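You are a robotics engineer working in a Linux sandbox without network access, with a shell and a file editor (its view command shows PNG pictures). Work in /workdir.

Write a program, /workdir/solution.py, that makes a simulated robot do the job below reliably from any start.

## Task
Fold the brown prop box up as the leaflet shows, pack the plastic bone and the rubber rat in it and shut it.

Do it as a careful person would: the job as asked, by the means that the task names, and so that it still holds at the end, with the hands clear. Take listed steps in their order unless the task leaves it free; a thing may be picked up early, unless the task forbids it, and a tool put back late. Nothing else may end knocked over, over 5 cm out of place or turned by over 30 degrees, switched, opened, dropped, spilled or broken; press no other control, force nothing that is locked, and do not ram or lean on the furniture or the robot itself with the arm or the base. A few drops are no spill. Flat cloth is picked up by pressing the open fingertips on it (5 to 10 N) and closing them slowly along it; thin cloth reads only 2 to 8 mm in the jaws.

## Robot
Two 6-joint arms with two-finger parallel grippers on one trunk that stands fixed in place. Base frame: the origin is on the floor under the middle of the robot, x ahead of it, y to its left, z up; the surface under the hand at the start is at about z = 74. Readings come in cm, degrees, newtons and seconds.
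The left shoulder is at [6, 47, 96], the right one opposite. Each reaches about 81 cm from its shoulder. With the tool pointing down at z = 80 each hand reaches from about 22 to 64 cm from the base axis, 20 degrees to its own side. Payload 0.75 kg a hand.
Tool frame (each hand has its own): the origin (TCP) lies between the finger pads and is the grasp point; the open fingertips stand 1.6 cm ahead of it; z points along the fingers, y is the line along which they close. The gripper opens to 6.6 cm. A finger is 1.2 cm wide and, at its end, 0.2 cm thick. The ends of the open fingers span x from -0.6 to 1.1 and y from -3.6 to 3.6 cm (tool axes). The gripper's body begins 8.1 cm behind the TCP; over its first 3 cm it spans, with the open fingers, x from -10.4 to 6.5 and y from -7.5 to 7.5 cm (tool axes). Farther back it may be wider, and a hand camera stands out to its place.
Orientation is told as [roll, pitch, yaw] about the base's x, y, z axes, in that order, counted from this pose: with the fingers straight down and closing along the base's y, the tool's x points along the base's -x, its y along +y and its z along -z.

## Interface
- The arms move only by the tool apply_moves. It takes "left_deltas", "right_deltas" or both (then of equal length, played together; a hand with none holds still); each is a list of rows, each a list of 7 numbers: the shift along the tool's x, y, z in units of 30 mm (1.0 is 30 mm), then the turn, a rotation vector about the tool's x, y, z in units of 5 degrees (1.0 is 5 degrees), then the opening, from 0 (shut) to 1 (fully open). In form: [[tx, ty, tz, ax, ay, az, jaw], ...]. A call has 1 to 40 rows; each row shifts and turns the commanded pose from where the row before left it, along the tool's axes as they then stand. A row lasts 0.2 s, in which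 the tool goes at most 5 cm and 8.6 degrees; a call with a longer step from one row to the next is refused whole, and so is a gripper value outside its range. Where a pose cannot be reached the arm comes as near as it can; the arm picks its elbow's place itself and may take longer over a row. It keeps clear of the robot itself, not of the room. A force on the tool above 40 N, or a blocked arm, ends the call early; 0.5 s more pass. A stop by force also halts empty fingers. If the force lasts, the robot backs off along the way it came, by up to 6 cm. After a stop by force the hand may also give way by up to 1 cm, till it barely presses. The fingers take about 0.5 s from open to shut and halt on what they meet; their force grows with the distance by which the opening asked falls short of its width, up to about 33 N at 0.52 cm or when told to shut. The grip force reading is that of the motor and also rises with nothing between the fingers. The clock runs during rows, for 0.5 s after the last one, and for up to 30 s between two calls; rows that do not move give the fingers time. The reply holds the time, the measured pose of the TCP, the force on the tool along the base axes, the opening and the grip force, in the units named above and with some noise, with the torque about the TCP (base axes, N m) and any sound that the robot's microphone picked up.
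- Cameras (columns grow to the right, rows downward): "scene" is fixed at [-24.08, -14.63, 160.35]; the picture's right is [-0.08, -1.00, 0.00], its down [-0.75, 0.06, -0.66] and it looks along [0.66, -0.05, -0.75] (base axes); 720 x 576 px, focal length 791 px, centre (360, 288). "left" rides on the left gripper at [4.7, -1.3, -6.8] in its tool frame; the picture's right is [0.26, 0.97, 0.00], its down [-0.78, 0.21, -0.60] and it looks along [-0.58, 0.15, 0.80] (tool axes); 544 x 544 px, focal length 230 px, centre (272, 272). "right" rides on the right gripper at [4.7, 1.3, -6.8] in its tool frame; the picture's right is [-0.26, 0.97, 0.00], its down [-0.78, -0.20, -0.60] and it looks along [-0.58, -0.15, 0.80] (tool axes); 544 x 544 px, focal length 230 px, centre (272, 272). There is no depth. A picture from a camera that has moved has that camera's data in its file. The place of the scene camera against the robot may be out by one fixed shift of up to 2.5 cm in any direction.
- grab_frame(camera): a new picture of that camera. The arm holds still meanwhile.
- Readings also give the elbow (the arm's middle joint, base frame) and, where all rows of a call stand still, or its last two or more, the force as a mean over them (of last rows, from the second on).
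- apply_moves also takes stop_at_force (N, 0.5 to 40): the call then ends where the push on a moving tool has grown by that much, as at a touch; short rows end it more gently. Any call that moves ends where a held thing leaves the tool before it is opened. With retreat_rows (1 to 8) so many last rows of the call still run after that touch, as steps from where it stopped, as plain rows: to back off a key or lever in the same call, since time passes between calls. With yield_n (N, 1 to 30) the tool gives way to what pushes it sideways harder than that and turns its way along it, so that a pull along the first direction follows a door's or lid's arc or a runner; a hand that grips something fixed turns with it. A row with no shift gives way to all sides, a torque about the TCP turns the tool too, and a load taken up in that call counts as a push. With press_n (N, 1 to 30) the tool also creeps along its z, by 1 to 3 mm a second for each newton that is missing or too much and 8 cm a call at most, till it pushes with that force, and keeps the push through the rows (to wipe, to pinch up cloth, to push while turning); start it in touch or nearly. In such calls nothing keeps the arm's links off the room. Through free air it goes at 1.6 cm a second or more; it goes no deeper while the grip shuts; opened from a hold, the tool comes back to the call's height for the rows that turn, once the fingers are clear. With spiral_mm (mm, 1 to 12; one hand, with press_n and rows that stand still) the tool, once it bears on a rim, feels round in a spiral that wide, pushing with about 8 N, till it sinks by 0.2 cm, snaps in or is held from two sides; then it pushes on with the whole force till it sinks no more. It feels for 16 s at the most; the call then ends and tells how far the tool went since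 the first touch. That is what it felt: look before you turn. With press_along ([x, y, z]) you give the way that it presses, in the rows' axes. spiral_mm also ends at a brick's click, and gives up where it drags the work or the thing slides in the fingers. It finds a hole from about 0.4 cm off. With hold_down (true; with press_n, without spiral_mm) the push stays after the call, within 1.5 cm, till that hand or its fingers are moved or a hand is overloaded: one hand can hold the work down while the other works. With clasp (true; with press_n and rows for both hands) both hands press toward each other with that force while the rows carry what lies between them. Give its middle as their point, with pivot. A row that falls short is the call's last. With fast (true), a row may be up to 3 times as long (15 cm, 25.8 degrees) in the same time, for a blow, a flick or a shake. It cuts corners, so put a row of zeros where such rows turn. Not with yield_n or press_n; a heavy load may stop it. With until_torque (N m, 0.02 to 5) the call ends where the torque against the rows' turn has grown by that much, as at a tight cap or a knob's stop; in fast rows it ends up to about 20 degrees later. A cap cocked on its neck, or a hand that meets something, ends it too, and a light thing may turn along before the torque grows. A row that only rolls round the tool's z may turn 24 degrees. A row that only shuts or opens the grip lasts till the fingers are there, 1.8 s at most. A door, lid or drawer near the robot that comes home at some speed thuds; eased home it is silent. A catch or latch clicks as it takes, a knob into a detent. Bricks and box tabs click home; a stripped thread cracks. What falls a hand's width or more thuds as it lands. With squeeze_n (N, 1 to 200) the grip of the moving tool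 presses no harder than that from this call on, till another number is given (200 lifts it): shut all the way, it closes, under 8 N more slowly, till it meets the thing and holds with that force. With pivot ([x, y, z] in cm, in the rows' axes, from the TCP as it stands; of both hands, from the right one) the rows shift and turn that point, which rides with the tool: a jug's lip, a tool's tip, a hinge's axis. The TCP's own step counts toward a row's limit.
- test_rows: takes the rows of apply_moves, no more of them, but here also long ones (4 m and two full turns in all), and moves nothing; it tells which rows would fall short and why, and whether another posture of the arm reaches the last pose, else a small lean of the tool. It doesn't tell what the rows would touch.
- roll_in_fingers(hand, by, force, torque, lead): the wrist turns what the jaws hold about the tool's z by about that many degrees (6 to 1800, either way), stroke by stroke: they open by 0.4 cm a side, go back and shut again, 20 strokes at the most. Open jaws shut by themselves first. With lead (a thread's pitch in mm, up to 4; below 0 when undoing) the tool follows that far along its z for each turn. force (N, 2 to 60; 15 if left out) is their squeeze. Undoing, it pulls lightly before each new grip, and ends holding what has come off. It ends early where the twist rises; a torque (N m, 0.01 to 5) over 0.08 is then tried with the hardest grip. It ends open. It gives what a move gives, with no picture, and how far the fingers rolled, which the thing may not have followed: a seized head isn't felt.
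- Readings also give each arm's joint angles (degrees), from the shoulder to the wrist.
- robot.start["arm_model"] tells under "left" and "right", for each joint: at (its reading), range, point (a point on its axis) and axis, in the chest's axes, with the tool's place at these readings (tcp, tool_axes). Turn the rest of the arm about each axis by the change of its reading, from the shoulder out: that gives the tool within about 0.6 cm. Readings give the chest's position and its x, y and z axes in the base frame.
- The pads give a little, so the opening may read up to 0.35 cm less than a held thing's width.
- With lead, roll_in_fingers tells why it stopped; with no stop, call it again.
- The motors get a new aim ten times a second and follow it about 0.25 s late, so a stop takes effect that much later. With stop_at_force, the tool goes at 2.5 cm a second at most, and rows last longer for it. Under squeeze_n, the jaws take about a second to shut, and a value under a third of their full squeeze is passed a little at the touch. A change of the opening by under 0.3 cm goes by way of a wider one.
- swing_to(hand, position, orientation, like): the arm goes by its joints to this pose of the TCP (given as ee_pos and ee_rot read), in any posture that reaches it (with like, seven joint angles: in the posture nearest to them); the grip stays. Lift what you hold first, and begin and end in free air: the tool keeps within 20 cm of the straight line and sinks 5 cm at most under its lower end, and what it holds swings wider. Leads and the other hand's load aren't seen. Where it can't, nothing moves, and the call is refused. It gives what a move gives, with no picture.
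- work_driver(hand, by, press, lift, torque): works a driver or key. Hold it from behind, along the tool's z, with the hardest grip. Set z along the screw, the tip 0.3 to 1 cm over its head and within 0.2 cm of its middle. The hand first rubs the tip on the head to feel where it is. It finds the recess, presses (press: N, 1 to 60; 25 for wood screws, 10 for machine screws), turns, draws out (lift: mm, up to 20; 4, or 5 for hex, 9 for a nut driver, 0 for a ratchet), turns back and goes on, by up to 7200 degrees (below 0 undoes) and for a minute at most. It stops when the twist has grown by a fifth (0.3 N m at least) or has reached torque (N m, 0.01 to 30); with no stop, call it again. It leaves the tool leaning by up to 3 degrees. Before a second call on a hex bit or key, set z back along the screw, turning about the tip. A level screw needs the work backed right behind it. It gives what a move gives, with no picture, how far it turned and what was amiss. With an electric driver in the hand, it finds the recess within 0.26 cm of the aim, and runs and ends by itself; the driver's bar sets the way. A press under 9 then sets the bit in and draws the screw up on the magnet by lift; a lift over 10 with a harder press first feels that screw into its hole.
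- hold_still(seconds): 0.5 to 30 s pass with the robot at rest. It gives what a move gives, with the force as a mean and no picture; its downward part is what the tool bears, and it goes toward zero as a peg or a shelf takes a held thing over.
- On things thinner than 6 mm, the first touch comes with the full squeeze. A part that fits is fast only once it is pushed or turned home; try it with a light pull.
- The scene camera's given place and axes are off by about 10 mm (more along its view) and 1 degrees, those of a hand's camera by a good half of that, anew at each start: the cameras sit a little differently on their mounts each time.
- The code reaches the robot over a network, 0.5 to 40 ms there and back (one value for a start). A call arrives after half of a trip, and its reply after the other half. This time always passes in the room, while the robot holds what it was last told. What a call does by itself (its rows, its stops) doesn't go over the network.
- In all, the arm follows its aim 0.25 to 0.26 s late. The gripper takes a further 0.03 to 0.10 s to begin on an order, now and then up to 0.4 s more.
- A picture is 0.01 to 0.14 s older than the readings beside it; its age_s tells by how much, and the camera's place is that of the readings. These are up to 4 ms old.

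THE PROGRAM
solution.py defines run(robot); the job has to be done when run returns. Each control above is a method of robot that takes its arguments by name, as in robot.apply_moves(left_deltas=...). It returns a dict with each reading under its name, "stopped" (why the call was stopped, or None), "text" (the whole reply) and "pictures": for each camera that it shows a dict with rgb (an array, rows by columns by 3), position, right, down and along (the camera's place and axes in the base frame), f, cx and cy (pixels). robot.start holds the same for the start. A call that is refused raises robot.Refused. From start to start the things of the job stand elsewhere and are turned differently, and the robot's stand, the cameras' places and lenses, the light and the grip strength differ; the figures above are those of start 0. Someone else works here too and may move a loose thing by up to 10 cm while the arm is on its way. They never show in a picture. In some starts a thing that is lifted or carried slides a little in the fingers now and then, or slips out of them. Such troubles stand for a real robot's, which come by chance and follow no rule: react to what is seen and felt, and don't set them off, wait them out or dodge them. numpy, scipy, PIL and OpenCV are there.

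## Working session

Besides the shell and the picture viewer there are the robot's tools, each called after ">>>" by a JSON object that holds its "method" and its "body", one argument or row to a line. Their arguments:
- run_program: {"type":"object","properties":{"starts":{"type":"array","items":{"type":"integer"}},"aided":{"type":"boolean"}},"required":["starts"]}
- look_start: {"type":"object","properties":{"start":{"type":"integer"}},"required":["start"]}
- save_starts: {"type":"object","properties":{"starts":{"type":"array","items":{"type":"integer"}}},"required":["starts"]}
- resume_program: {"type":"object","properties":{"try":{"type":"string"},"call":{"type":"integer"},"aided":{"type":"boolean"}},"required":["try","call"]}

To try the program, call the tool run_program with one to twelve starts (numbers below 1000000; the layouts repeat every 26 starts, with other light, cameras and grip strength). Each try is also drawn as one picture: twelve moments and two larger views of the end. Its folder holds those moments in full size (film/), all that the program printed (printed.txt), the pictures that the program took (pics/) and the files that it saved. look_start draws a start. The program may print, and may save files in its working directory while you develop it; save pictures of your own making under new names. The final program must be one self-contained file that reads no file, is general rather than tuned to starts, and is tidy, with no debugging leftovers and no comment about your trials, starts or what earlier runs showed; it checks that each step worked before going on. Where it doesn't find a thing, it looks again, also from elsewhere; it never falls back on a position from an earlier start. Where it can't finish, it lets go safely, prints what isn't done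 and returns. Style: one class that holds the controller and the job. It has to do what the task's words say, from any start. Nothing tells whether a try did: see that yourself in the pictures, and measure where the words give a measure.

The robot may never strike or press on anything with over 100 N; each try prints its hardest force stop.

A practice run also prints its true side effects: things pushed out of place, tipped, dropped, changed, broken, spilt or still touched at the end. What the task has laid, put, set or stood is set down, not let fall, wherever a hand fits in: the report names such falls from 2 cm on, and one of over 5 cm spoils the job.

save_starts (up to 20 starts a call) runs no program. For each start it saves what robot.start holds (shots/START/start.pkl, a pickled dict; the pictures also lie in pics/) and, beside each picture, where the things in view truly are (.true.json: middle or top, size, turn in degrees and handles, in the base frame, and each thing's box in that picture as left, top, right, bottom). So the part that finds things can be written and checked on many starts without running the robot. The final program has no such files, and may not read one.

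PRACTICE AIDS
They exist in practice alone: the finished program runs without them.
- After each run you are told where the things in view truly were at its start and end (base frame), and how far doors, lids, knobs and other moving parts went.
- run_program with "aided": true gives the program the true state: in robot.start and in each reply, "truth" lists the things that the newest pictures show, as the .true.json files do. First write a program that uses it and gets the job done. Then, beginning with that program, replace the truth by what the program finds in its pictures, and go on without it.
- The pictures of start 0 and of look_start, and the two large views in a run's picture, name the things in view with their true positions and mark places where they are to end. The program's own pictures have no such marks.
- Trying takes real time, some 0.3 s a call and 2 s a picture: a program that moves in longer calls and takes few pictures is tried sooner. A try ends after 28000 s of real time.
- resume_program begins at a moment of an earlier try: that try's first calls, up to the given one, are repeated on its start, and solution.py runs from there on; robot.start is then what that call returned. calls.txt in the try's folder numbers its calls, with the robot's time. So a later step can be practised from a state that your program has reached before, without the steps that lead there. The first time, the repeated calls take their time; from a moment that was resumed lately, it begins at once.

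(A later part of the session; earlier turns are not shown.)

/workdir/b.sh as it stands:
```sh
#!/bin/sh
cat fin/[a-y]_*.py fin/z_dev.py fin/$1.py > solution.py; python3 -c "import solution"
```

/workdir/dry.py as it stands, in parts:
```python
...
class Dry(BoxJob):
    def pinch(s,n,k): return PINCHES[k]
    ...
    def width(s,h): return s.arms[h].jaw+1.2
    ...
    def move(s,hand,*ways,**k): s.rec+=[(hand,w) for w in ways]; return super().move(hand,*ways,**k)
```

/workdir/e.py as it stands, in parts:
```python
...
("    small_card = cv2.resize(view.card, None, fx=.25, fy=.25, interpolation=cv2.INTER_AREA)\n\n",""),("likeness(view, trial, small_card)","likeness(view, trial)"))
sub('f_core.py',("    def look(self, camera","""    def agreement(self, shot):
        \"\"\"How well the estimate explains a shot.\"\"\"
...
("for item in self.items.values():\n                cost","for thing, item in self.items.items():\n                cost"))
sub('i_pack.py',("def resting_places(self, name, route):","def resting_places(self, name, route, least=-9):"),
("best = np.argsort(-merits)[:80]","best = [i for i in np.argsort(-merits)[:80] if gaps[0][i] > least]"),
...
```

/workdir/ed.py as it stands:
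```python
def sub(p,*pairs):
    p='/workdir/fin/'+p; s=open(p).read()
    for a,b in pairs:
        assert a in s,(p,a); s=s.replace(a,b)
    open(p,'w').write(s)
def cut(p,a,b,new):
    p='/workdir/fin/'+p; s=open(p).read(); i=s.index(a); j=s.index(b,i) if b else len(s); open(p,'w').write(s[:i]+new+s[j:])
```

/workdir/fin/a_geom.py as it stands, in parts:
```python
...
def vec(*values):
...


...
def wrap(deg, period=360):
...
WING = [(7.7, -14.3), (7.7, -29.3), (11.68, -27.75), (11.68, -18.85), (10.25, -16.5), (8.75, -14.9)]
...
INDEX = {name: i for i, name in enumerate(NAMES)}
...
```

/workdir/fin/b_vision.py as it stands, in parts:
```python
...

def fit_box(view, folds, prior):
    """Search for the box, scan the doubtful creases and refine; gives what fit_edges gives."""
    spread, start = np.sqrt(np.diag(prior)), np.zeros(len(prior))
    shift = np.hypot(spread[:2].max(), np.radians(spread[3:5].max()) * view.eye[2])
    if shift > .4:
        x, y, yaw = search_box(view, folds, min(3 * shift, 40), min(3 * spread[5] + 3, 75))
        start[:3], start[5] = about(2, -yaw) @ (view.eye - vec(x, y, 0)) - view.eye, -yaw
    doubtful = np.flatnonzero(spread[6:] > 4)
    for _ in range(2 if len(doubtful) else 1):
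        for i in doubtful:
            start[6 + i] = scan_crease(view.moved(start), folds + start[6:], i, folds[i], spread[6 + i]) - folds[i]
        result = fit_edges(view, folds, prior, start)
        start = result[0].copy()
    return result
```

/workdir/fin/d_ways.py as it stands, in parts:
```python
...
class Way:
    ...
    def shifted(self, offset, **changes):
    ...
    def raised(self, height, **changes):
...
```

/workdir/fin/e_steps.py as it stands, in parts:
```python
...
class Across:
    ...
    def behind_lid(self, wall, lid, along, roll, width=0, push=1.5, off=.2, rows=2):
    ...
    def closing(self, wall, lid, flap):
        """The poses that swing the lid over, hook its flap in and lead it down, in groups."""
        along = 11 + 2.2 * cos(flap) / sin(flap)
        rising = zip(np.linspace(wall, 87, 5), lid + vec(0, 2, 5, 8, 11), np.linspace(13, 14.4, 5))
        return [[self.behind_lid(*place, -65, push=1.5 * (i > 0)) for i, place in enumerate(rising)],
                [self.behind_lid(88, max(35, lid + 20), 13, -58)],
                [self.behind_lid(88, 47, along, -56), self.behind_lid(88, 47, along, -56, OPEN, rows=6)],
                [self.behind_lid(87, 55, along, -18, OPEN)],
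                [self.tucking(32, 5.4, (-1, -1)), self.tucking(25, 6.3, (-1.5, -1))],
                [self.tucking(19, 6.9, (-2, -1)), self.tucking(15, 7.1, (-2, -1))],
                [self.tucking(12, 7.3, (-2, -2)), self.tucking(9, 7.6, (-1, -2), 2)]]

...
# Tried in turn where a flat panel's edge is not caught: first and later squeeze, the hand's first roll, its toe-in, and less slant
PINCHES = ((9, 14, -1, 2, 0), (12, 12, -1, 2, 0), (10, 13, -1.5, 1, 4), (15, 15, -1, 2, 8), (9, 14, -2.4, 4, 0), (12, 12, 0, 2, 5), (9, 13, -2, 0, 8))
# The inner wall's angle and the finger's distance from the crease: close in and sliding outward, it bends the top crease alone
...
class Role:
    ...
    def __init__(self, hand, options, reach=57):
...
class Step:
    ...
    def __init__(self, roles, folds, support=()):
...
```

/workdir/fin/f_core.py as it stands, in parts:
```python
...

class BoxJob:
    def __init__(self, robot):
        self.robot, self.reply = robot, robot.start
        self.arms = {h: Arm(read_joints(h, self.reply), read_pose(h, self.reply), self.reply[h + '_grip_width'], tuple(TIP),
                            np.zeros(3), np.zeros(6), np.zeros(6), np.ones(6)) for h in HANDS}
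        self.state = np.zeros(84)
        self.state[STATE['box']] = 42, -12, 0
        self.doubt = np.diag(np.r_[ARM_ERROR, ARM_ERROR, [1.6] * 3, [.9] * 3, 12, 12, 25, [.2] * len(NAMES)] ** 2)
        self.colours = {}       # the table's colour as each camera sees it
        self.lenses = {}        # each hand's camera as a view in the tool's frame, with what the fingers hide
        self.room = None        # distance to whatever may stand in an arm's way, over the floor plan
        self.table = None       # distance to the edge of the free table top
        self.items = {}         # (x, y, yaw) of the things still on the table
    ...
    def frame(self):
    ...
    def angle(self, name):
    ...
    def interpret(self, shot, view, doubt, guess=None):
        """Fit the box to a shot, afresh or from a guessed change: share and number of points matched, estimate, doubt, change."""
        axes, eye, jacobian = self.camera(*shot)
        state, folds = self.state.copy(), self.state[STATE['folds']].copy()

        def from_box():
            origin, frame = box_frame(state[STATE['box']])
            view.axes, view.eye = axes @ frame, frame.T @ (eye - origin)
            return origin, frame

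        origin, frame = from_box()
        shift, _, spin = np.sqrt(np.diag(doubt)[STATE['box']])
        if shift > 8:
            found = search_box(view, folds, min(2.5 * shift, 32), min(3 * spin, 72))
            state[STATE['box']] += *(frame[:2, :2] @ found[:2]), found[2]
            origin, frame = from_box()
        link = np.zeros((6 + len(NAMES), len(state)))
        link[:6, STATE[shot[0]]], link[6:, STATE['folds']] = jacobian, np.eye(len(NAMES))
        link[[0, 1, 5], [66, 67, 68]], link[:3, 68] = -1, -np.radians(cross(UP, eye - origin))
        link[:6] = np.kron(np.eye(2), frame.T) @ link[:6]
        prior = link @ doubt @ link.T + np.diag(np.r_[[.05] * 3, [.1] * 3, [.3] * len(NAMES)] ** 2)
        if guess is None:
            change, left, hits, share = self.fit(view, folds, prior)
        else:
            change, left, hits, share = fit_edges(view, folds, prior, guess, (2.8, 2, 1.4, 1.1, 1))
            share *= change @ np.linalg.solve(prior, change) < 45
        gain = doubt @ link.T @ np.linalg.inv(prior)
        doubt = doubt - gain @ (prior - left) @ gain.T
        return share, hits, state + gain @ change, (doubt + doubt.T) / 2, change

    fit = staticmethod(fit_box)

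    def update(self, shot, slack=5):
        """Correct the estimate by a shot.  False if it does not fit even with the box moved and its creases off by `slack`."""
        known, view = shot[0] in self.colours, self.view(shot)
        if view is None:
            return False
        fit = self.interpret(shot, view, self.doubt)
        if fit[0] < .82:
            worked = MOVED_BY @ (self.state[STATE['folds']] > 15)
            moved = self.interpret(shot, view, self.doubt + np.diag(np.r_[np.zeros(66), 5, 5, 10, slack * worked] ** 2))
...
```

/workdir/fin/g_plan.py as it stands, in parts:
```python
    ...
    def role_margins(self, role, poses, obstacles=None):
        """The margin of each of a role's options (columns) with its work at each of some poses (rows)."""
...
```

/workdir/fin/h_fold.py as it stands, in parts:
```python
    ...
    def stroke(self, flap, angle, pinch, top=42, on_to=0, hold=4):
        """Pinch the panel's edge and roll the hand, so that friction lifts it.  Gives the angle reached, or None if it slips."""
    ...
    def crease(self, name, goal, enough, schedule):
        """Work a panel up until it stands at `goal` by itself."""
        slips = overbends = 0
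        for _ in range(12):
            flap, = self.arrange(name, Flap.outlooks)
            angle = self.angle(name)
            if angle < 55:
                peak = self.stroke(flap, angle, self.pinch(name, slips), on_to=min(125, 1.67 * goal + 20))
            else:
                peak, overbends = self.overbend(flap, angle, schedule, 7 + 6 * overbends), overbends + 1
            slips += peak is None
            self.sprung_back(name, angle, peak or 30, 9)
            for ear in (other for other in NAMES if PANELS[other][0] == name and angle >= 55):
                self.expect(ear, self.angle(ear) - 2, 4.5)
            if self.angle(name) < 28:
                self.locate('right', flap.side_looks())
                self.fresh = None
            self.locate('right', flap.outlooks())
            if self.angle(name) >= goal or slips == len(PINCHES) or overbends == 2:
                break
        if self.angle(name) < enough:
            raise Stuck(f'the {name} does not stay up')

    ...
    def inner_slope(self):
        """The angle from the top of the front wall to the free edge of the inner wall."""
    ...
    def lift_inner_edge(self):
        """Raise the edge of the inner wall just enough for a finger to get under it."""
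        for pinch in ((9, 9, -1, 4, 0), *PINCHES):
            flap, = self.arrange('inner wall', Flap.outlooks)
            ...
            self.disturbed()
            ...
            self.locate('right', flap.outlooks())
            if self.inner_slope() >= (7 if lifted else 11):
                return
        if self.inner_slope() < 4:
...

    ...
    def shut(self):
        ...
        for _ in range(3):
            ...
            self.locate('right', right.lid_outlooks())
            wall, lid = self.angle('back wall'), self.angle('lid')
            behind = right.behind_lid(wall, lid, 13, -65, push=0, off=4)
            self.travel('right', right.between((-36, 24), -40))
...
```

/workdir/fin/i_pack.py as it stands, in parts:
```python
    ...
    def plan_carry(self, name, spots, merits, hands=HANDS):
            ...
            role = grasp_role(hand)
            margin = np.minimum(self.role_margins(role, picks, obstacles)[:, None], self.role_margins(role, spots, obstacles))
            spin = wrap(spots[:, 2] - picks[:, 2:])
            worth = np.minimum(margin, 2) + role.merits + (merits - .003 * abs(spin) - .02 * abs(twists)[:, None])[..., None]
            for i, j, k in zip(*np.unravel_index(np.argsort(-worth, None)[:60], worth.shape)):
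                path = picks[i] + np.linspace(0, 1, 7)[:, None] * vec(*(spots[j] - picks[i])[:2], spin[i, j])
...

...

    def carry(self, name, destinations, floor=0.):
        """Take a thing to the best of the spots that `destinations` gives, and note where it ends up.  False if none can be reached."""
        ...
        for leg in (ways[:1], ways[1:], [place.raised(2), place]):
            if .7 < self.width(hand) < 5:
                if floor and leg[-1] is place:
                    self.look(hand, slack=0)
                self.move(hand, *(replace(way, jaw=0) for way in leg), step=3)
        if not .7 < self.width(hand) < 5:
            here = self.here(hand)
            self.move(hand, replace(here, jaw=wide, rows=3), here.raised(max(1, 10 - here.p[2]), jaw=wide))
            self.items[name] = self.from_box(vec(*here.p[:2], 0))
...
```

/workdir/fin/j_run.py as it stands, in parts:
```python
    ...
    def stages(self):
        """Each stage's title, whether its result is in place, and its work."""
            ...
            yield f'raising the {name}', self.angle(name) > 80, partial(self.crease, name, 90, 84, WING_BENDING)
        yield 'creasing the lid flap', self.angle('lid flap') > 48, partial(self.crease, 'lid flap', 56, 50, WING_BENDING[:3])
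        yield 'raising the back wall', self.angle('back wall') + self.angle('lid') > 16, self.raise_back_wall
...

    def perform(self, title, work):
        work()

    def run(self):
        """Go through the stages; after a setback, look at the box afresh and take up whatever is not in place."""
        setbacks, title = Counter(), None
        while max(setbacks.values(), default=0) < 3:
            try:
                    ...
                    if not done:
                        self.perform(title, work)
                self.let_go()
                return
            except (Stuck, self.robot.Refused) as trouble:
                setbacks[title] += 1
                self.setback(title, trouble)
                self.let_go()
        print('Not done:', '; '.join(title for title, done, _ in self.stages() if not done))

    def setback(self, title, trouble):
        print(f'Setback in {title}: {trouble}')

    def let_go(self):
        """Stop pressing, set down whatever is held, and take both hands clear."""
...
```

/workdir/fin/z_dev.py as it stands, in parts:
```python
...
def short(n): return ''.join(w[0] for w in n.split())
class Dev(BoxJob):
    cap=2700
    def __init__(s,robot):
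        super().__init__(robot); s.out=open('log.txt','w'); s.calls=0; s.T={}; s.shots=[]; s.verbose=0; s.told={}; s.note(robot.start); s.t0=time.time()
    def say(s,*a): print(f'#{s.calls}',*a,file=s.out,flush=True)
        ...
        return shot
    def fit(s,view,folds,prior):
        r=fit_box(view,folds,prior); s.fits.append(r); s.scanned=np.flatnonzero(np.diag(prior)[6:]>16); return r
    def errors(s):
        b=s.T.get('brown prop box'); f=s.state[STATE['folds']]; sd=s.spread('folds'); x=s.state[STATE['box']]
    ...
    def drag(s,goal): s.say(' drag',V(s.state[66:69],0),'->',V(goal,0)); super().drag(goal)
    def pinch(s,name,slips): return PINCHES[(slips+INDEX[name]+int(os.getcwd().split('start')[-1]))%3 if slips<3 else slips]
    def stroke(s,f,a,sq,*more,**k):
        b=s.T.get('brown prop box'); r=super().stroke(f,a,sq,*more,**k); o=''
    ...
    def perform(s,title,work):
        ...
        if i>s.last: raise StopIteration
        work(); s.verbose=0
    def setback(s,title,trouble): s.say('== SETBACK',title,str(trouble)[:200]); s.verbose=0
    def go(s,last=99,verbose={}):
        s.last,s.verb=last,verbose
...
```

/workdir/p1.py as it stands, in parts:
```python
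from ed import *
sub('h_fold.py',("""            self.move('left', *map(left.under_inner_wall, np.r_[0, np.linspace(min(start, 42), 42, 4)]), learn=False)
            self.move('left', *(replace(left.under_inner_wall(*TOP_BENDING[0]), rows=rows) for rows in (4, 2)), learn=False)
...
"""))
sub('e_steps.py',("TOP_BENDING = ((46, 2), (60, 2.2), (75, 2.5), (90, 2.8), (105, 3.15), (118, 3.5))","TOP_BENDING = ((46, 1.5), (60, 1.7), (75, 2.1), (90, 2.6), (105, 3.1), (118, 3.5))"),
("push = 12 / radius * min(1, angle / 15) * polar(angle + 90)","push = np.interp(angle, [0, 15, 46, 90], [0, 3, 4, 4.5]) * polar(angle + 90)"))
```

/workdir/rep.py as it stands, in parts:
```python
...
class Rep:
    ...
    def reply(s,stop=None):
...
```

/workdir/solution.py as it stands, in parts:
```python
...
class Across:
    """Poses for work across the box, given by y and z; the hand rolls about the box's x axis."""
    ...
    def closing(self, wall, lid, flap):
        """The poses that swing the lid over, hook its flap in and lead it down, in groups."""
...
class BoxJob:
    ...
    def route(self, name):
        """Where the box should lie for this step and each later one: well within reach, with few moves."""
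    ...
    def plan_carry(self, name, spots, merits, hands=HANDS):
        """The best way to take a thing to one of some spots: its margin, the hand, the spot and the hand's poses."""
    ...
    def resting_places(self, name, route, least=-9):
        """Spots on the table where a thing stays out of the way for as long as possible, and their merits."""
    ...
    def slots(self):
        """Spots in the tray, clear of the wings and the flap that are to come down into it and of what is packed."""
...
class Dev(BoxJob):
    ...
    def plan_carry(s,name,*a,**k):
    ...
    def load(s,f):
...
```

```bash
cd /workdir; cat > p2.py <<'E'
from ed import *
sub('h_fold.py',
("""                peak = self.stroke(flap, angle, self.pinch(name, slips), on_to=min(125, 1.67 * goal + 20))
""","""                nearly_there = angle > 38 and goal < 60
                peak = self.stroke(flap, angle, PINCHES[slips], top=24 if nearly_there else 42, on_to=min(125, 1.67 * goal + 24))
"""),
("            if self.inner_slope() >= (7 if lifted else 11):\n","            if lifted or self.inner_slope() >= 11:\n"),
('''        """Raise the edge of the inner wall just enough for a finger to get under it."""''','''        """Raise the edge of the inner wall just enough for a finger to get under it; more would weaken the wrong crease."""'''),
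("""            wall, lid = self.angle('back wall'), self.angle('lid')
            behind""","""            wall = self.angle('back wall')
            lid = min(self.angle('lid'), 122 - wall)
            behind"""))
sub('e_steps.py',
("lid + vec(0, 2, 5, 8, 11), np.linspace(13, 14.4, 5))","np.linspace(lid, min(lid + 11, 40), 5), np.linspace(13, 14.4, 5))"),
("self.behind_lid(88, max(35, lid + 20), 13, -58)","self.behind_lid(88, np.clip(lid + 20, 35, 44), 13, -58)"),
("PINCHES = ((9, 14, -1, 2, 0), (12, 12, -1, 2, 0), (10, 13, -1.5, 1, 4),","PINCHES = ((12, 12, -1, 2, 0), (10, 13, -1.5, 1, 4), (9, 14, -1, 2, 0),"))
sub('j_run.py',
("'lid flap', 56, 50, WING","'lid flap', 54, 50, WING"),
("""    def perform(self, title, work):
        work()

""",""),
("""                        self.perform(title, work)
""","""                        print(f'{self.reply["clock"]:.0f} s: {title}')
                        work()
"""),
("                self.setback(title, trouble)\n","                print(f'Setback in {title}: {trouble}')\n"),
("""    def setback(self, title, trouble):
        print(f'Setback in {title}: {trouble}')

""",""))
sub('f_core.py',("""    fit = staticmethod(fit_box)

""",""),("self.fit(view, folds, prior)","fit_box(view, folds, prior)"))
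sub('i_pack.py',
("""            margin = np.minimum(self.role_margins(role, picks, obstacles)[:, None], self.role_margins(role, spots, obstacles))
            spin = wrap(spots[:, 2] - picks[:, 2:])
            worth = np.minimum(margin, 2) + role.merits + (merits - .003 * abs(spin) - .02 * abs(twists)[:, None])[..., None]
""","""            placing = self.role_margins(role, spots, obstacles)
            margin = np.minimum(self.role_margins(role, picks, obstacles)[:, None], placing)
            spin = wrap(spots[:, 2] - picks[:, 2:])
            liking = role.merits + (merits - .003 * abs(spin) - .02 * abs(twists)[:, None])[..., None]
            worth = np.minimum(margin, 2) + np.minimum(placing, 0) + liking
"""),
("""        if not .7 < self.width(hand) < 5:
            here = self.here(hand)
""","""        for _ in range(3):      # where the trunk keeps the hand from coming down, set the thing down farther out
            if self.holds(hand) and not floor and self.here(hand, measured=True).p[2] > place.p[2] + 1.5:
                place = place.shifted(3 * self.frame()[1][0])
                self.move(hand, place.raised(5, jaw=0), replace(place, jaw=0))
        if not self.holds(hand):
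            here = self.here(hand)
"""),
("            if .7 < self.width(hand) < 5:\n","            if self.holds(hand):\n"),
("""    def carry(self, name""","""    def holds(self, hand):
        return .7 < self.width(hand) < 5

    def carry(self, name"""))
sub('z_dev.py',
("""    def fit(s,view,folds,prior):
        r=fit_box(view,folds,prior); s.fits.append(r); s.scanned=np.flatnonzero(np.diag(prior)[6:]>16); return r
""",""),
("""    def pinch(s,name,slips): return PINCHES[(slips+INDEX[name]+int(os.getcwd().split('start')[-1]))%3 if slips<3 else slips]
""",""),
("""    def setback(s,title,trouble): s.say('== SETBACK',title,str(trouble)[:200]); s.verbose=0
""","""    def stages(s):
        for title,done,work in super().stages(): yield title,done,partial(s.perform,title,work)
"""),
("""        work(); s.verbose=0
""","""        try: work()
        except (Stuck,s.robot.Refused) as e: s.say('== SETBACK',title,str(e)[:200]); raise
        finally: s.verbose=0
"""),
("""class Dev(BoxJob):
""","""plain_fit=fit_box
def fit_box(view,folds,prior):
    s=Dev.it; r=plain_fit(view,folds,prior); s.fits.append(r); s.scanned=np.flatnonzero(np.diag(prior)[6:]>16); return r
class Dev(BoxJob):
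"""),
("super().__init__(robot); s.out","super().__init__(robot); Dev.it=s; s.fits=[]; s.out"),
("cap=2700","cap=2250"))
E
python3 p2.py; grep -n "pinch\b" dry.py; cat fin/x2.py; cat b.sh; sed -n 1,30p fin/a_geom.py; sed -n 255,295p fin/f_core.py
```

```text
9:    def pinch(s,n,k): return PINCHES[k]
def run(robot):
    Dev(robot).go(verbose={9:1,13:1,14:1,15:1,16:2})
#!/bin/sh
cat fin/[a-y]_*.py fin/z_dev.py fin/$1.py > solution.py; python3 -c "import solution"
"""Fold a flat mailer box, pack a bone and a rat in it and shut it, with two arms.

Lengths are in cm, angles in degrees, forces in N.  The box frame has its origin under the
middle of the base; +Y points to the rolled front wall, -Y to the lid, and +Z is up.
"""
import re
from collections import Counter
from contextlib import suppress
from dataclasses import dataclass, replace
from functools import partial
from itertools import product

import cv2
import numpy as np
from scipy.ndimage import minimum_filter
from scipy.spatial import cKDTree
from scipy.spatial.transform import Rotation


# ---------------------------------------------------------------- small geometry

def vec(*values):
    return np.array(values, float)


def unit(v):
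    v = np.asarray(v, float)
    return v / np.maximum(np.linalg.norm(v, axis=-1, keepdims=True), 1e-12)


            raise Stuck(f'the {hand} hand cannot reach its work')
        self.arms[hand].tip = way.tip
        return self.swing(hand, goal, way.jaw, **options)

    def park(self, hand):
        goal = joints_for(hand, *PARKED[hand])
        if abs(goal - self.arms[hand].q).max() > 3:
            self.swing(hand, goal, OPEN)

    def draw_back(self, hand):
        """From the start pose: straight back towards the trunk before anything else."""
        tcp, tool = forward(hand, self.arms[hand].q)[:2]
        back = vec(min(tcp[0], PARKED[hand][0][0] + 4), tcp[1], max(tcp[2], 101))
        for position, axes in ((back, tool), (back, PARKED[hand][1])):
            self.move(hand, self.in_box(Way(position, axes, tip=(0, 0, 0))), step=3.5, smooth=True)
        self.park(hand)

    # ------------------------------------------------------------ keeping track of the box

    def frame(self):
        return box_frame(self.state[STATE['box']])

    def angle(self, name):
        return self.state[STATE['folds']][INDEX[name]]

    def spread(self, part):
        return np.sqrt(np.diag(self.doubt)[STATE[part]])

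    def disturbed(self, shift=1.2, spin=3.):
        """The box has been touched: it may have slid, and its creases may have crept."""
        folds, self.fresh = self.state[STATE['folds']], None
        creep = np.where((folds > 3) & ~(self.locked & HELD_BY_TABS), 1.2, .15)
        self.doubt[66:, 66:] += np.diag(np.r_[shift, shift, spin, creep] ** 2)

    def expect(self, name, angle, spread):
        i = STATE['folds'].start + INDEX[name]
        self.state[i], self.doubt[i], self.doubt[:, i] = angle, 0, 0
        self.doubt[i, i] = spread ** 2

    def shoot(self, camera):
        picture = self.robot.grab_frame(camera=camera)['pictures'][camera]
```

```bash
cd /workdir; cat fin/g_plan.py
```

```text
    # ------------------------------------------------------------ looking about

    def role_margins(self, role, poses, obstacles=None):
        """The margin of each of a role's options (columns) with its work at each of some poses (rows)."""
        origin, frame = box_frame(poses)
        tcp, tool = origin[:, None] + role.tcps @ np.swapaxes(frame, 1, 2), frame[:, None] @ role.tools
        margin, q = self.arm_margin(role.hand, tcp, tool, role.ways[0].jaw, role.reach)
        if obstacles:
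            centres, radii = hand_balls(tcp, tool, role.ways[0].jaw)
            room = (obstacles.query(centres, distance_upper_bound=7)[0] - radii).min(-1)
            margin = np.min([margin, 1 + np.minimum(2 * room, 3 * room), 3 * (joint_margin(q) - 5.5)], 0)
        wrapped = np.maximum.reduceat(q[..., 5], role.starts, 1) - np.minimum.reduceat(q[..., 5], role.starts, 1) > 215
        return np.minimum.reduceat(margin, role.starts, 1) - 9 * wrapped

    def in_the_clear(self, hand, ways):
        """Those of some poses in the box frame that the hand can take in free air, with their margins."""
        goals = [way.carried(*self.frame()) for way in ways]
        return self.air_margin(hand, [(goal.tcp, goal.R) for goal in goals], OPEN) - 1.5

    def overviews(self, hand, target, heights):
        """Poses from which a hand's camera sees a point of the box frame well, with the joint angles for them."""
        tools = [aim(lean(*down), vec(*polar(yaw), 0)) for down in [(0, 0), *product(range(0, 360, 60), (20, 38))] for yaw in range(0, 360, 30)]
        ways = [viewing(target, tool, height) for tool in tools if tool[2] @ [-.4, 0, .9] < -.66 for height in heights]
        margins = self.in_the_clear(hand, ways)
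        found = [(way, self.solve(hand, way)) for way, margin in zip(ways, margins) if margin > min(1.5, margins.max() - 1)]
        return [(way, q) for way, q in found if q is not None]

    def study(self, hand, count):
        """Look at the box from very different postures, which shows where the hand truly is against its readings."""
        self.studied.add(hand)
        self.park(HANDS[hand == 'left'])
        targets = ((0, 0), (0, -16)) if hand == 'right' else ((0, 4), (0, 12))
        postures = np.array([q for target in targets for _, q in self.overviews(hand, target, (9, 14))])
        if not len(postures):
            return
        steepness = [forward(hand, q)[1][2] @ [.4, 0, -.9] for q in postures]
        chosen, weight = [postures[np.argmax(steepness)]], vec(1, 1, 1, 1.5, 1.5, .5)
        while len(chosen) < count:
            chosen.append(postures[np.linalg.norm((postures[:, None] - chosen) * weight, axis=-1).min(1).argmax()])
        for q in chosen[:1] + sorted(chosen[1:], key=lambda q: q[5] * (1 if chosen[0][5] < 0 else -1)):
            self.swing(hand, q, OPEN)
            self.look(hand)

    def best_outlook(self, hand, outlooks):
        """Of some poses, and those higher up or nearer the box's middle, the one in the clear that shows the work best."""
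        lens, spot, ways = self.lenses[hand], outlooks[0].p * [1, 1, 0], []
        for way, inward, height in product(outlooks, (0, 4, 8), (0, 3, 6, 10)):
            ways.append(way.shifted(height * UP - inward * unit(spot + [0, 2, 0]), jaw=OPEN))
        margins = self.in_the_clear(hand, ways)

        def cost(way):
            view = replace(lens, axes=lens.axes @ way.R.T, eye=way.tcp + way.R @ lens.eye)
            return shortcoming(view, self.state[STATE['folds']], self.spread('folds'), spot) + .07 * np.linalg.norm(way.p - ways[0].p)

        return min((way for way, margin in zip(ways, margins) if margin > min(0, margins.max() - .1)), key=cost)

    def locate(self, hand, outlooks):
        """Look at the box with the hand turned as it will work; if that fails, from elsewhere."""
        here, near = self.here(hand), outlooks[0]
        if self.fresh == hand and np.linalg.norm(here.p - near.p) < 14 and np.linalg.norm(rotvec(here.R.T @ near.R)) < 25:
            return
        self.travel(hand, self.best_outlook(hand, outlooks))
        if not self.look(hand):
            self.find_box(hand)
            self.travel(hand, self.best_outlook(hand, outlooks))
            self.look(hand)

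    def find_box(self, hand, slack=10):
        for height in (15, 21, 26):
            postures = [q for _, q in self.overviews(hand, (0, -2), (height,))]
            for sign in (1, -1) if postures else ():
                self.swing(hand, min(postures, key=lambda q: abs(q[5] + 60 * sign) + abs(q[3]) + abs(q[4] - 80)), OPEN)
                if self.look(hand, slack=slack):
                    return
                slack = 22
        if not self.look('scene', slack=slack):
            raise Stuck('the box cannot be made out')

    def survey(self):
        """Find the box, the two things and the free part of the table."""
        for hand in ('right', 'left'):
            self.draw_back(hand)
        shots = [self.shoot('scene')]
        found = self.update(shots[0])
        for x, y, tilt, flip in ((37, -42, -25, 1), (39, -25, 0, 1), (40, -12, 20, 1), (40, -4, 42, 1), (37, -8, 32, -1)):
            self.swing('right', joints_for('right', vec(x, y, 104), aim(lean(90, tilt), vec(-flip, 0, 0))), OPEN)
            shots.append(self.shoot('right'))
            found |= self.update(shots[-1])
        if not found:
            self.find_box('right')
        views = [self.view(shot) for shot in shots if shot[0] in self.colours]
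        sightings = {name: max((find_item(v, name, vec(48, 2), 30) for v in views), key=lambda x: x[0]) for name in (RAT, BONE)}
        self.items = {name: pose for name, (score, pose) in sightings.items() if score > ITEM_SEEN}
        self.table, self.room = map_room(views, np.vstack([self.card_points()[:, :2], *map(item_points, self.items.values())]))
        for name in sightings.keys() - self.items.keys():
            self.find_thing(name)

    # ------------------------------------------------------------ where the box should lie

    def place_margin(self, step, poses):
        """How well the box lies on the table at some poses, as far as a step needs."""
        origin, frame = box_frame(poses)
        support, card = (origin[:, None, :2] + points[:, :2] @ np.swapaxes(frame[:, :2, :2], 1, 2) for points in (step.support, step.outline))
        return np.min([2 * floor_plan(self.table, support).min(1), floor_plan(self.table, card).min(1) + 9,
                       floor_plan(self.room, card).min(1) - 1.5, card[..., 1].min(1) + 62,
                       (card[..., 0] - np.where(step.outline[:, 2] > 1, 21, 17)).min(1)], 0)

    def step_margin(self, step, poses):
        margin = self.place_margin(step, poses)
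        for role in step.roles:
            hopeful = np.flatnonzero(margin > -4)
            for part in np.array_split(hopeful, len(hopeful) // 400 + 1) if len(hopeful) else ():
                margin[part] = np.minimum(margin[part], self.role_margins(role, poses[part]).max(1))
        return margin

    @staticmethod
    def item_gap(zone, poses, points):
        """The gap between a zone in the box frame, at some poses, and a thing along `points`."""
        local = (points - poses[..., None, :2]) @ about(2, poses[..., 2])[..., :2, :2]
        return zone.query(local, distance_upper_bound=12)[0].min(-1) - 2.3

    def route(self, name):
        """Where the box should lie for this step and each later one: well within reach, with few moves."""
        names = list(self.steps)[list(self.steps).index(name):]
        poses, values, value = np.vstack([self.state[STATE['box']], STATIONS]), [], np.zeros(1)
        for step in map(self.steps.get, names[::-1]):
            if step not in self.margins:
                grid = self.step_margin(step, STATIONS).reshape([len(axis) for axis in STATION_GRID])
                self.margins[step] = (grid - .3 * np.minimum(4, grid - minimum_filter(grid, 3))).ravel()
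            margin = np.r_[self.step_margin(step, poses[:1]), self.margins[step]]
            cost = .12 * np.maximum(3 - margin, 0) ** 2 + 2 * np.maximum(.3 - margin, 0)
            for thing, item in self.items.items():
                cost += (.3 + .4 * self.moves[thing]) * (self.item_gap(step.zone, poses, item_points(item)) < 1.5)
            if step is self.steps[name]:
                cost[0] -= .7 * (margin[0] > .8)
                cost += .06 * abs(poses[:, 2] - poses[0, 2]) * (not wall_pinches(self.state[STATE['folds']]))
            value = cost + np.minimum(value, value.min() + 1.3)
            values.insert(0, value)
        chosen = [0]
        for value in values:
            effort = abs(poses - poses[chosen[-1]]) @ [.01, .01, .02]
            chosen.append(np.argmin(value + effort + (effort > 0)))
        return dict(zip(names, poses[chosen[1:]]))

    def choose(self, name):
        """The best means for each role of a step, with the box where it is."""
        pose = self.state[STATE['box']][None]
        return [role.means[np.argmax(np.minimum(self.role_margins(role, pose)[0], 2.5) + role.merits)] for role in self.steps[name].roles]

    def arrange(self, name, outlooks):
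        """Bring the box to where a step can be done, clear the way and have a close look; gives the means for the step."""
        step = self.steps[name]
        hand = step.roles[0].hand
        for attempt in range(6):
            route = self.route(name)
            if self.clear_way(route):
                continue
            away = abs(route[name] - self.state[STATE['box']]) @ [1, 1, .25]
            if attempt < 5 and away > 3 * (self.step_margin(step, self.state[STATE['box']][None])[0] > -.3):
                self.drag(route[name])
                continue
            if hand not in self.studied:
                self.study(hand, 7)
            self.park(HANDS[hand == 'left'])
            before = self.state[STATE['box']].copy()
            self.locate(hand, outlooks(*self.choose(name)))
            if abs(self.state[STATE['box']] - before) @ [1, 1, .3] < 1.5:
                break
        if self.step_margin(step, self.state[STATE['box']][None])[0] < -2:
            raise Stuck(f'there is no room to fold the {name}')
        return self.choose(name)

    def drag_path(self, goal, pinched):
        """Poses from here to a goal; a card that is only pressed on turns only while it slides, so it goes round in circles."""
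        start = self.state[STATE['box']]
        change = goal - start
        laps = 0 if pinched else np.ceil(max(0, abs(change[2]) / 1.5 - np.linalg.norm(change[:2]) - 3) / 14)
        t = np.linspace(0, 1, 8 + 12 * int(laps))[:, None]
        return start + t * change + 2.2 * np.hstack([1 - cos(360 * laps * t), sin(360 * laps * t), 0 * t])

    def plan_drag(self, goal, ways, pinched):
        """The best of some holds on the box for taking it to a goal: its worth, the hold, and whether it is a pinch."""
        obstacles = cKDTree(raised_card(self.state[STATE['folds']]))
        options = [(way, [way, way.raised(7)], -2 * (1 + way.R[2, 2])) for way in ways if clearance(way, obstacles) > .6]
        if not options:
            return -99, None, pinched
        role, path = Role('right', options), self.drag_path(goal, pinched)
        origin, frame = box_frame(path)
        support = floor_plan(self.table, origin[:, None] + np.array([way.p for way in role.means]) @ np.swapaxes(frame, 1, 2))
        worth = np.minimum(self.role_margins(role, path), support - 4 + 99 * pinched).min(0).clip(None, 3) + role.merits
        return worth.max() + 2.4 * pinched, role.means[worth.argmax()], pinched

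    def drag(self, goal):
        """Slide the box over the table: by a raised side wall, or else with both open fingertips pressed on it."""
        self.park('left')
        _, way, pinched = max(self.plan_drag(goal, wall_pinches(self.state[STATE['folds']]), True),
                              self.plan_drag(goal, blank_presses(), False), key=lambda plan: plan[0])
        if way is None:
            raise Stuck('there is no hold on the box to move it by')
        self.locate('right', [way.raised(7)])
        self.approach('right', way.raised(6))
        if pinched:
            self.approach('right', way)
            held = way.raised(.15, jaw=0)
            self.move('right', replace(held, rows=6), squeeze_n=12, learn=False)
        else:
            held = replace(way, push=-11 * UP)
            self.touch_down('right', held)
        self.move('right', *(self.in_box(held.carried(*box_frame(pose))) for pose in self.drag_path(goal, pinched)), step=1.2, smooth=True)
        self.state[STATE['box']] = goal
        self.move('right', replace(way, rows=4), way.raised(1.3, rows=3), way.raised(7), learn=False)
        self.disturbed(*((.8, 2) if pinched else (1.5, 7)))
        self.locate('right', [way.raised(7)])

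    def touch_down(self, hand, way):
        """Come down on the card and press as `way` says."""
        self.approach(hand, way.raised(1))
        self.move(hand, replace(way, push=-3 * UP, rows=3), replace(way, rows=4))

    def lift_off(self, hand, height=10):
        way = self.here(hand)
        self.move(hand, way.raised(0, rows=4), way.raised(1.3, rows=3), way.raised(height), learn=False)
```

```bash
cd /workdir; cat > p3.py <<'E'
from ed import *
sub('j_run.py',("while max(setbacks.values(), default=0) < 3:","while max(setbacks.values(), default=0) < 3 and self.reply['clock'] < PATIENCE:"),
("except (Stuck, self.robot.Refused) as trouble:","except (Stuck, self.robot.Refused, ValueError) as trouble:"))
sub('f_core.py',("\n\n\nclass BoxJob:\n","\nPATIENCE = 2200     # seconds after which a setback ends the job\n\n\nclass BoxJob:\n    \"\"\"Drives both arms, keeps track of the box with the cameras, and does the job stage by stage.\"\"\"\n\n"))
sub('z_dev.py',("except (Stuck,s.robot.Refused) as e: s.say('== SETBACK',title,str(e)[:200]); raise","except (Stuck,s.robot.Refused,ValueError) as e: s.say('== SETBACK',title,str(e)[:200],traceback.format_exc()[-500:]*isinstance(e,ValueError)); raise"))
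E
python3 p3.py; cat > fin/x2.py <<'E'
def run(robot):
    Dev(robot).go(verbose={8:1,9:1,13:1,14:1,15:1,16:2})
E
./b.sh x2; timeout 250 python3 t1.py "lid" "lid flap" 2>&1 | tail -4 | cut -c1-200; python3 -m pyflakes solution.py 2>&1 | head; python3 - <<'E'
import solution as S, numpy as np
a=S.Across(2.5,-1,10)
for w,l in ((28,0),(50,57),(60,62),(80,42)):
    print([[np.round(x.p[1:],0).tolist() for x in g] for g in a.closing(w,l,66)[:3]])
E
```

```text
lid 191 {'ok': 13, 'limit': 1} (array([ 38., -12., -18.]), 'lim', array([ 52.,  49.,  61., -13.,  77.,  73.]), array([ 41.,  13., 115.,  47.,  15.,  21.]))
lid flap 1369 {'ok': 14}
python3.13: No module named pyflakes
[[[-25.0, 8.0], [-22.0, 13.0], [-18.0, 16.0], [-13.0, 19.0], [-7.0, 19.0]], [[-2.0, 16.0]], [[-0.0, 14.0], [1.0, 16.0]]]
[[[-8.0, 16.0], [-6.0, 17.0], [-4.0, 17.0], [-2.0, 17.0], [-0.0, 17.0]], [[-0.0, 15.0]], [[-0.0, 14.0], [1.0, 16.0]]]
[[[-4.0, 16.0], [-3.0, 16.0], [-2.0, 16.0], [-1.0, 17.0], [-0.0, 17.0]], [[-0.0, 15.0]], [[-0.0, 14.0], [1.0, 16.0]]]
[[[-3.0, 16.0], [-2.0, 16.0], [-2.0, 17.0], [-1.0, 17.0], [-0.0, 17.0]], [[-0.0, 15.0]], [[-0.0, 14.0], [1.0, 16.0]]]
```

```bash
cd /workdir; cat dry.py | head -40; cat > t52.py <<'E'
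import pickle,glob,numpy as np,os,types
import solution as S
os.makedirs('/tmp/w',exist_ok=True)
start=pickle.load(open('shots/0/start.pkl','rb'))
for run in ('079_start13','079_start8'):
    f=sorted(glob.glob(f'/workdir/runs/{run}/state*.pkl'),key=lambda f:int(f.split('state')[1][:-4]))[-3]
    os.chdir('/tmp/w')
    s=S.Dev(types.SimpleNamespace(start=start)); s.load(f)
    for pose in (s.items[S.RAT],S.vec(62.1,11.9,144),S.vec(69,20.7,20),S.vec(64.3,22.2,94)):
        s.items[S.RAT]=pose
        a=s.plan_carry(S.RAT,*s.slots()); b=s.plan_carry(S.RAT,*s.resting_places(S.RAT,s.route('lid')))
        print(run,pose,round(a[0],1),a[1],a[2],'|',round(b[0],1),b[1],b[2],b[3] and b[3][0].R[:,2])
    print(s.frame()[1][0],s.holds('left'))
E
python3 t52.py
```

```text
import sys,pickle,types,numpy as np; sys.path.insert(0,'/workdir')
from solution import *
import solution as S
STEPS=plan_steps()
class Rob:
    class Refused(Exception): pass
    start=pickle.load(open('/workdir/shots/15/start.pkl','rb'))
class Dry(BoxJob):
    def pinch(s,n,k): return PINCHES[k]
    def __init__(s,pose,folds={},k=7):
        S.plan_steps=lambda:STEPS
        super().__init__(Rob()); s.reply=dict(s.reply); s.state[66:69]=pose; s.state[69:]=fold_vector(folds); s.rec=[]; s.Q=[]
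        s.table,s.room,_,_=pickle.load(open(f'/workdir/v/map{k}.pkl','rb')); s.studied={'left','right'}
        for h in HANDS: s.put(h,joints_for(h,*PARKED[h]))
    def put(s,h,q):
        s.arms[h].q=q; t,R=forward(h,q)[:2]; s.reply[h+'_ee_pos']=t; s.reply[h+'_ee_rot']=Rotation.from_matrix(R@DOWN).as_euler('xyz',degrees=True)
        g=SIDE[h]; x=q*[g,1,1,g,1,g]; s.reply[h+'_joint angles']=[x[0],x[1],0,*x[2:]]
    def play(s,hand,steps,**k):
        for q,push,jaw in steps:
            a=s.arms[hand]; a.q,a.push,a.jaw=q,push,jaw; s.next_row(hand); s.Q.append((hand,q,joints_for(hand,*a.sent,q),push))
        s.put(hand,steps[-1][0]); s.reply[hand+'_grip_width']=max(jaw,1.5); s.reply[hand+'_grip_force']=9; return True
    def wait(s,t): pass
    def width(s,h): return s.arms[h].jaw+1.2
    def locate(s,hand,outlooks): s.travel(hand,replace(outlooks[0],jaw=OPEN)); s.Q=[x for x in s.Q if x[3].any()]
    def arrange(s,name,outlooks):
        m=s.choose(name); s.locate(s.steps[name].roles[0].hand,outlooks(*m)); return m
    def move(s,hand,*ways,**k): s.rec+=[(hand,w) for w in ways]; return super().move(hand,*ways,**k)
079_start13 [ 54.3  13.7 162. ] 0.7 left [ 45.69  -6.1  289.79] | 1.1 left [ 28.  14. 270.] [ 0.66  0.07 -0.75]
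079_start13 [ 62.1  11.9 144. ] -1.5 left [ 45.69  -6.1  289.79] | -0.3 left [ 32.  12. 300.] [ 0.8  -0.1  -0.59]
079_start13 [69.  20.7 20. ] -7.7 left [ 39.38  -7.19 -70.21] | -5.5 left [30. 12. 90.] [ 0.78  0.   -0.63]
079_start13 [64.3 22.2 94. ] -6.6 left [ 39.38  -7.19 -70.21] | -5.5 left [ 30.  12. 270.] [ 0.49  0.14 -0.86]
[ 0.99 -0.17  0.  ] False
079_start8 [53.1  9.2  0. ] 1.9 left [ 31.49 -10.62 -86.62] | 2.7 left [ 30.  12. -90.] [ 0.33 -0.08 -0.94]
079_start8 [ 62.1  11.9 144. ] 0.5 left [ 37.13  -9.28 293.38] | 0.5 left [ 30.  12. 450.] [ 0.64 -0.18 -0.75]
079_start8 [69.  20.7 20. ] -5.5 left [ 36.55  -9.42 113.38] | -4.7 left [30. 12. 90.] [ 0.78 -0.04 -0.63]
079_start8 [64.3 22.2 94. ] -6.5 left [ 36.55  -9.42 273.38] | -4.9 left [ 30.  12. 270.] [ 0.5   0.11 -0.86]
[ 0.97 -0.23  0.  ] False
```

>>> {"method": "run_program", "body": {
  "starts": [51,49,29,47,28,27,37,42,26,31,33,46],
  "aided": true
}}

```text
start 51: the program ran to its end; ended at 1485 s after 619 calls; force stops 23, the hardest at 47 N; side effects: none; picture: runs/081_start51/film.png
truly, at the start (base frame, cm): brown prop box middle [44.2, -6.5, 74.1], turned 179.0 degrees; plastic bone middle [34.6, 13.5, 75.2], turned -138.0 degrees; brown prop box inside top [44.2, -6.6, 74.3], turned 179.0 degrees; rubber rat middle [63.7, 10.3, 75.3], turned -69.0 degrees; brown prop box inner wall middle [44.6, 10.2, 74.1], turned to 0.0 degrees (shut 90.0, open 0.0); brown prop box wall top middle [44.6, 7.4, 74.1], turned to -0.0 degrees (shut 90.0, open 0.0); brown prop box right front ear middle [33.9, 5.0, 74.1], turned to -0.0 degrees (shut 90.0, open 0.0); brown prop box front wall middle [44.5, 4.7, 74.1], turned to -0.0 degrees (shut 90.0, open 0.0); brown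 prop box right back ear middle [33.4, -17.3, 74.1], turned to 0.0 degrees (shut 90.0, open 0.0); brown prop box right side middle [33.6, -6.2, 74.1], turned to 0.0 degrees (shut 90.0, open 0.0); brown prop box back wall middle [44.0, -17.6, 74.1], turned to -0.0 degrees (shut 90.0, open 0.0); brown prop box right lid wing middle [34.1, -28.3, 74.1], turned to 0.0 degrees (shut 90.0, open 0.0); brown prop box left front ear middle [55.1, 4.5, 74.1], turned to -0.0 degrees (shut 90.0, open 0.0); brown prop box lid middle [43.7, -28.2, 74.1], turned to 0.0 degrees (shut 90.0, open 0.0); brown prop box left back ear middle [54.6, -17.8, 74.1], turned to 0.0 degrees (shut 90.0, open 0.0); brown prop box left side middle [54.8, -6.7, 74.1], turned to 0.0 degrees (shut 90.0, open 0.0)
truly, at the end (base frame, cm): brown prop box middle [45.6, -15.4, 74.2], turned -173.0 degrees; plastic bone middle [43.4, -16.9, 75.5], turned 97.0 degrees; brown prop box inside top [45.6, -15.6, 74.3], turned -173.0 degrees; rubber rat middle [49.6, -14.9, 75.6], turned -79.0 degrees; brown prop box right back ear middle [41.2, -24.3, 76.6], turned to 89.4 degrees (shut 90.0, open 0.0); brown prop box back wall middle [46.6, -24.1, 76.6], turned to 87.5 degrees (shut 90.0, open 0.0); brown prop box right lid wing middle [38.3, -16.7, 77.1], turned to 99.5 degrees (shut 90.0, open 0.0); brown prop box right side middle [37.5, -16.3, 76.6], turned to 89.8 degrees (shut 90.0, open 0.0); brown prop box lid middle [45.7, -16.1, 79.0], turned to 93.0 degrees (shut 90.0, open 0.0); brown prop box left back ear middle [51.9, -23.1, 76.6], turned to 89.4 degrees (shut 90.0, open 0.0)
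truly, parts that move: brown prop box inner wall turns from 90 (shut) to 0 (open) degrees: 0 at the start, -0.1 to 108.7 on the way, 84.1 at the end; brown prop box wall top turns from 90 (shut) to 0 (open) degrees: -0 at the start, -0.1 to 111.9 on the way, 95 at the end; brown prop box right front ear turns from 90 (shut) to 0 (open) degrees: -0 at the start, -27.8 to 142.4 on the way, 89.6 at the end; brown prop box front wall turns from 90 (shut) to 0 (open) degrees: -0 at the start, -0.7 to 90.5 on the way, 89.4 at the end; brown prop box right back ear turns from 90 (shut) to 0 (open) degrees: 0 at the start, -27.8 to 143.2 on the way, 89.4 at the end; brown prop box right side turns from 90 (shut) to 0 (open) degrees: 0 at the start, 0 to 148.1 on the way, 89.8 at the end; brown prop box back wall turns from 90 (shut) to 0 (open) degrees: -0 at the start, -0.5 to 90.5 on the way, 87.5 at the end; brown prop box right lid wing turns from 90 (shut) to 0 (open) degrees: 0 at the start, 0 to 168.3 on the way, 99.5 at the end
0 s: finding the things
29 s: measuring the right hand
66 s: raising the right side
192 s: raising the left side
328 s: turning the left front ear in
382 s: turning the right front ear in
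436 s: turning the left back ear in
489 s: turning the right back ear in
545 s: creasing the top of the front wall
639 s: locking the front wall
817 s: raising the left lid wing
992 s: raising the right lid wing
1165 s: creasing the lid flap
1243 s: raising the back wall
1283 s: packing the rubber rat
1347 s: packing the plastic bone
1376 s: shutting the lid

start 49: the program ran to its end; ended at 1556 s after 688 calls; force stops 36, the hardest at 40 N; side effects: none; picture: runs/081_start49/film.png
truly, at the start (base frame, cm): brown prop box middle [48.2, -10.2, 74.1], turned 178.0 degrees; plastic bone middle [47.1, 19.0, 75.2], turned -141.0 degrees; brown prop box inside top [48.2, -10.4, 74.3], turned 178.0 degrees; rubber rat middle [69.1, 20.7, 75.3], turned 20.0 degrees; brown prop box inner wall middle [48.9, 6.4, 74.1], turned to 0.0 degrees (shut 90.0, open 0.0); brown prop box right front ear middle [38.1, 1.5, 74.1], turned to -0.0 degrees (shut 90.0, open 0.0); brown prop box wall top middle [48.8, 3.7, 74.1], turned to -0.0 degrees (shut 90.0, open 0.0); brown prop box front wall middle [48.6, 0.9, 74.1], turned to -0.0 degrees (shut 90.0, open 0.0); brown prop box right side middle [37.6, -9.8, 74.1], turned to 0.0 degrees (shut 90.0, open 0.0); brown prop box right back ear middle [37.1, -20.8, 74.1], turned to 0.0 degrees (shut 90.0, open 0.0); brown prop box back wall middle [47.7, -21.3, 74.1], turned to -0.0 degrees (shut 90.0, open 0.0); brown prop box right lid wing middle [37.6, -31.8, 74.1], turned to 0.0 degrees (shut 90.0, open 0.0); brown prop box left front ear middle [59.2, 0.5, 74.1], turned to -0.0 degrees (shut 90.0, open 0.0); brown prop box lid middle [47.2, -31.9, 74.1], turned to 0.0 degrees (shut 90.0, open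 0.0); brown prop box left side middle [58.8, -10.7, 74.1], turned to 0.0 degrees (shut 90.0, open 0.0); brown prop box left back ear middle [58.3, -21.7, 74.1], turned to 0.0 degrees (shut 90.0, open 0.0)
truly, at the end (base frame, cm): brown prop box middle [38.5, -5.4, 74.1], turned -165.0 degrees; plastic bone middle [47.1, 19.0, 75.2], turned -141.0 degrees; brown prop box inside top [38.6, -5.5, 74.3], turned -165.0 degrees; rubber rat middle [69.1, 20.7, 75.3], turned 20.0 degrees; brown prop box right lid wing middle [34.9, -29.1, 74.2], turned to 0.1 degrees (shut 90.0, open 0.0); brown prop box wall top middle [35.5, 6.0, 78.4], turned to 24.2 degrees (shut 90.0, open 0.0); brown prop box inner wall middle [36.0, 4.0, 79.7], turned to 78.0 degrees (shut 90.0, open 0.0); brown prop box lid flap middle [46.8, -36.1, 74.2], turned to 0.3 degrees (shut 90.0, open 0.0); brown prop box right front ear middle [31.0, 1.6, 76.9], turned to 83.6 degrees (shut 90.0, open 0.0); brown prop box front wall middle [35.9, 4.5, 76.1], turned to 52.0 degrees (shut 90.0, open 0.0); brown prop box lid middle [44.1, -26.3, 74.2], turned to -0.0 degrees (shut 90.0, open 0.0); brown prop box left front ear middle [41.7, 4.5, 77.0], turned to 81.6 degrees (shut 90.0, open 0.0); brown prop box right back ear middle [35.3, -15.2, 76.9], turned to 82.1 degrees (shut 90.0, open 0.0); brown prop box right side middle [30.4, -7.5, 76.6], turned to 84.3 degrees (shut 90.0, open 0.0); brown prop box back wall middle [41.4, -16.1, 74.2], turned to 0.0 degrees (shut 90.0, open 0.0); brown prop box left lid wing middle [53.5, -24.2, 74.2], turned to 0.2 degrees (shut 90.0, open 0.0)
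truly, parts that move: brown prop box inner wall turns from 90 (shut) to 0 (open) degrees: 0 at the start, 0 to 130.4 on the way, 78 at the end; brown prop box right front ear turns from 90 (shut) to 0 (open) degrees: -0 at the start, -12.3 to 143 on the way, 83.6 at the end; brown prop box wall top turns from 90 (shut) to 0 (open) degrees: -0 at the start, -4.3 to 99.6 on the way, 24.2 at the end; brown prop box front wall turns from 90 (shut) to 0 (open) degrees: -0 at the start, -0.2 to 91.1 on the way, 52 at the end; brown prop box right side turns from 90 (shut) to 0 (open) degrees: 0 at the start, 0 to 142.1 on the way, 84.3 at the end; brown prop box right back ear turns from 90 (shut) to 0 (open) degrees: 0 at the start, -12.6 to 141.9 on the way, 82.1 at the end; brown prop box back wall turns from 90 (shut) to 0 (open) degrees: -0 at the start, -2.1 to 14.8 on the way, 0 at the end; brown prop box right lid wing turns from 90 (shut) to 0 (open) degrees: 0 at the start, 0 to 0.2 on the way, 0.1 at the end
0 s: finding the things
28 s: measuring the right hand
65 s: raising the right side
201 s: raising the left side
324 s: turning the left front ear in
378 s: turning the right front ear in
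432 s: turning the left back ear in
504 s: turning the right back ear in
557 s: creasing the top of the front wall
651 s: locking the front wall
Setback in locking the front wall: the tabs of the front wall do not lock
995 s: locking the front wall
Setback in locking the front wall: the tabs of the front wall do not lock
1296 s: locking the front wall
Setback in locking the front wall: the tabs of the front wall do not lock
Not done: locking the front wall; raising the left lid wing; raising the right lid wing; creasing the lid flap; raising the back wall; packing the rubber rat; packing the plastic bone; shutting the lid

start 29: the program ran to its end; ended at 677 s after 265 calls; force stops 1, the hardest at 42 N; side effects: none; picture: runs/081_start29/film.png
truly, at the start (base frame, cm): brown prop box middle [39.6, -5.0, 74.1], turned -152.0 degrees; plastic bone middle [38.1, 21.3, 75.2], turned -166.0 degrees; brown prop box inside top [39.7, -5.1, 74.3], turned -152.0 degrees; rubber rat middle [64.3, 22.2, 75.3], turned 94.0 degrees; brown prop box inner wall middle [31.8, 9.8, 74.1], turned to 0.0 degrees (shut 90.0, open 0.0); brown prop box left front ear middle [43.7, 9.9, 74.1], turned to -0.0 degrees (shut 90.0, open 0.0); brown prop box wall top middle [33.1, 7.3, 74.1], turned to -0.0 degrees (shut 90.0, open 0.0); brown prop box front wall middle [34.4, 4.9, 74.1], turned to -0.0 degrees (shut 90.0, open 0.0); brown prop box right side middle [30.2, -9.9, 74.1], turned to 0.0 degrees (shut 90.0, open 0.0); brown prop box right front ear middle [25.0, 0.0, 74.1], turned to -0.0 degrees (shut 90.0, open 0.0); brown prop box right back ear middle [35.4, -19.7, 74.1], turned to 0.0 degrees (shut 90.0, open 0.0); brown prop box back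 wall middle [44.8, -14.8, 74.1], turned to -0.0 degrees (shut 90.0, open 0.0); brown prop box left side middle [49.0, 0.0, 74.1], turned to 0.0 degrees (shut 90.0, open 0.0); brown prop box right lid wing middle [41.4, -29.0, 74.1], turned to 0.0 degrees (shut 90.0, open 0.0); brown prop box left back ear middle [54.1, -9.8, 74.1], turned to 0.0 degrees (shut 90.0, open 0.0); brown prop box lid middle [49.7, -24.2, 74.1], turned to 0.0 degrees (shut 90.0, open 0.0)
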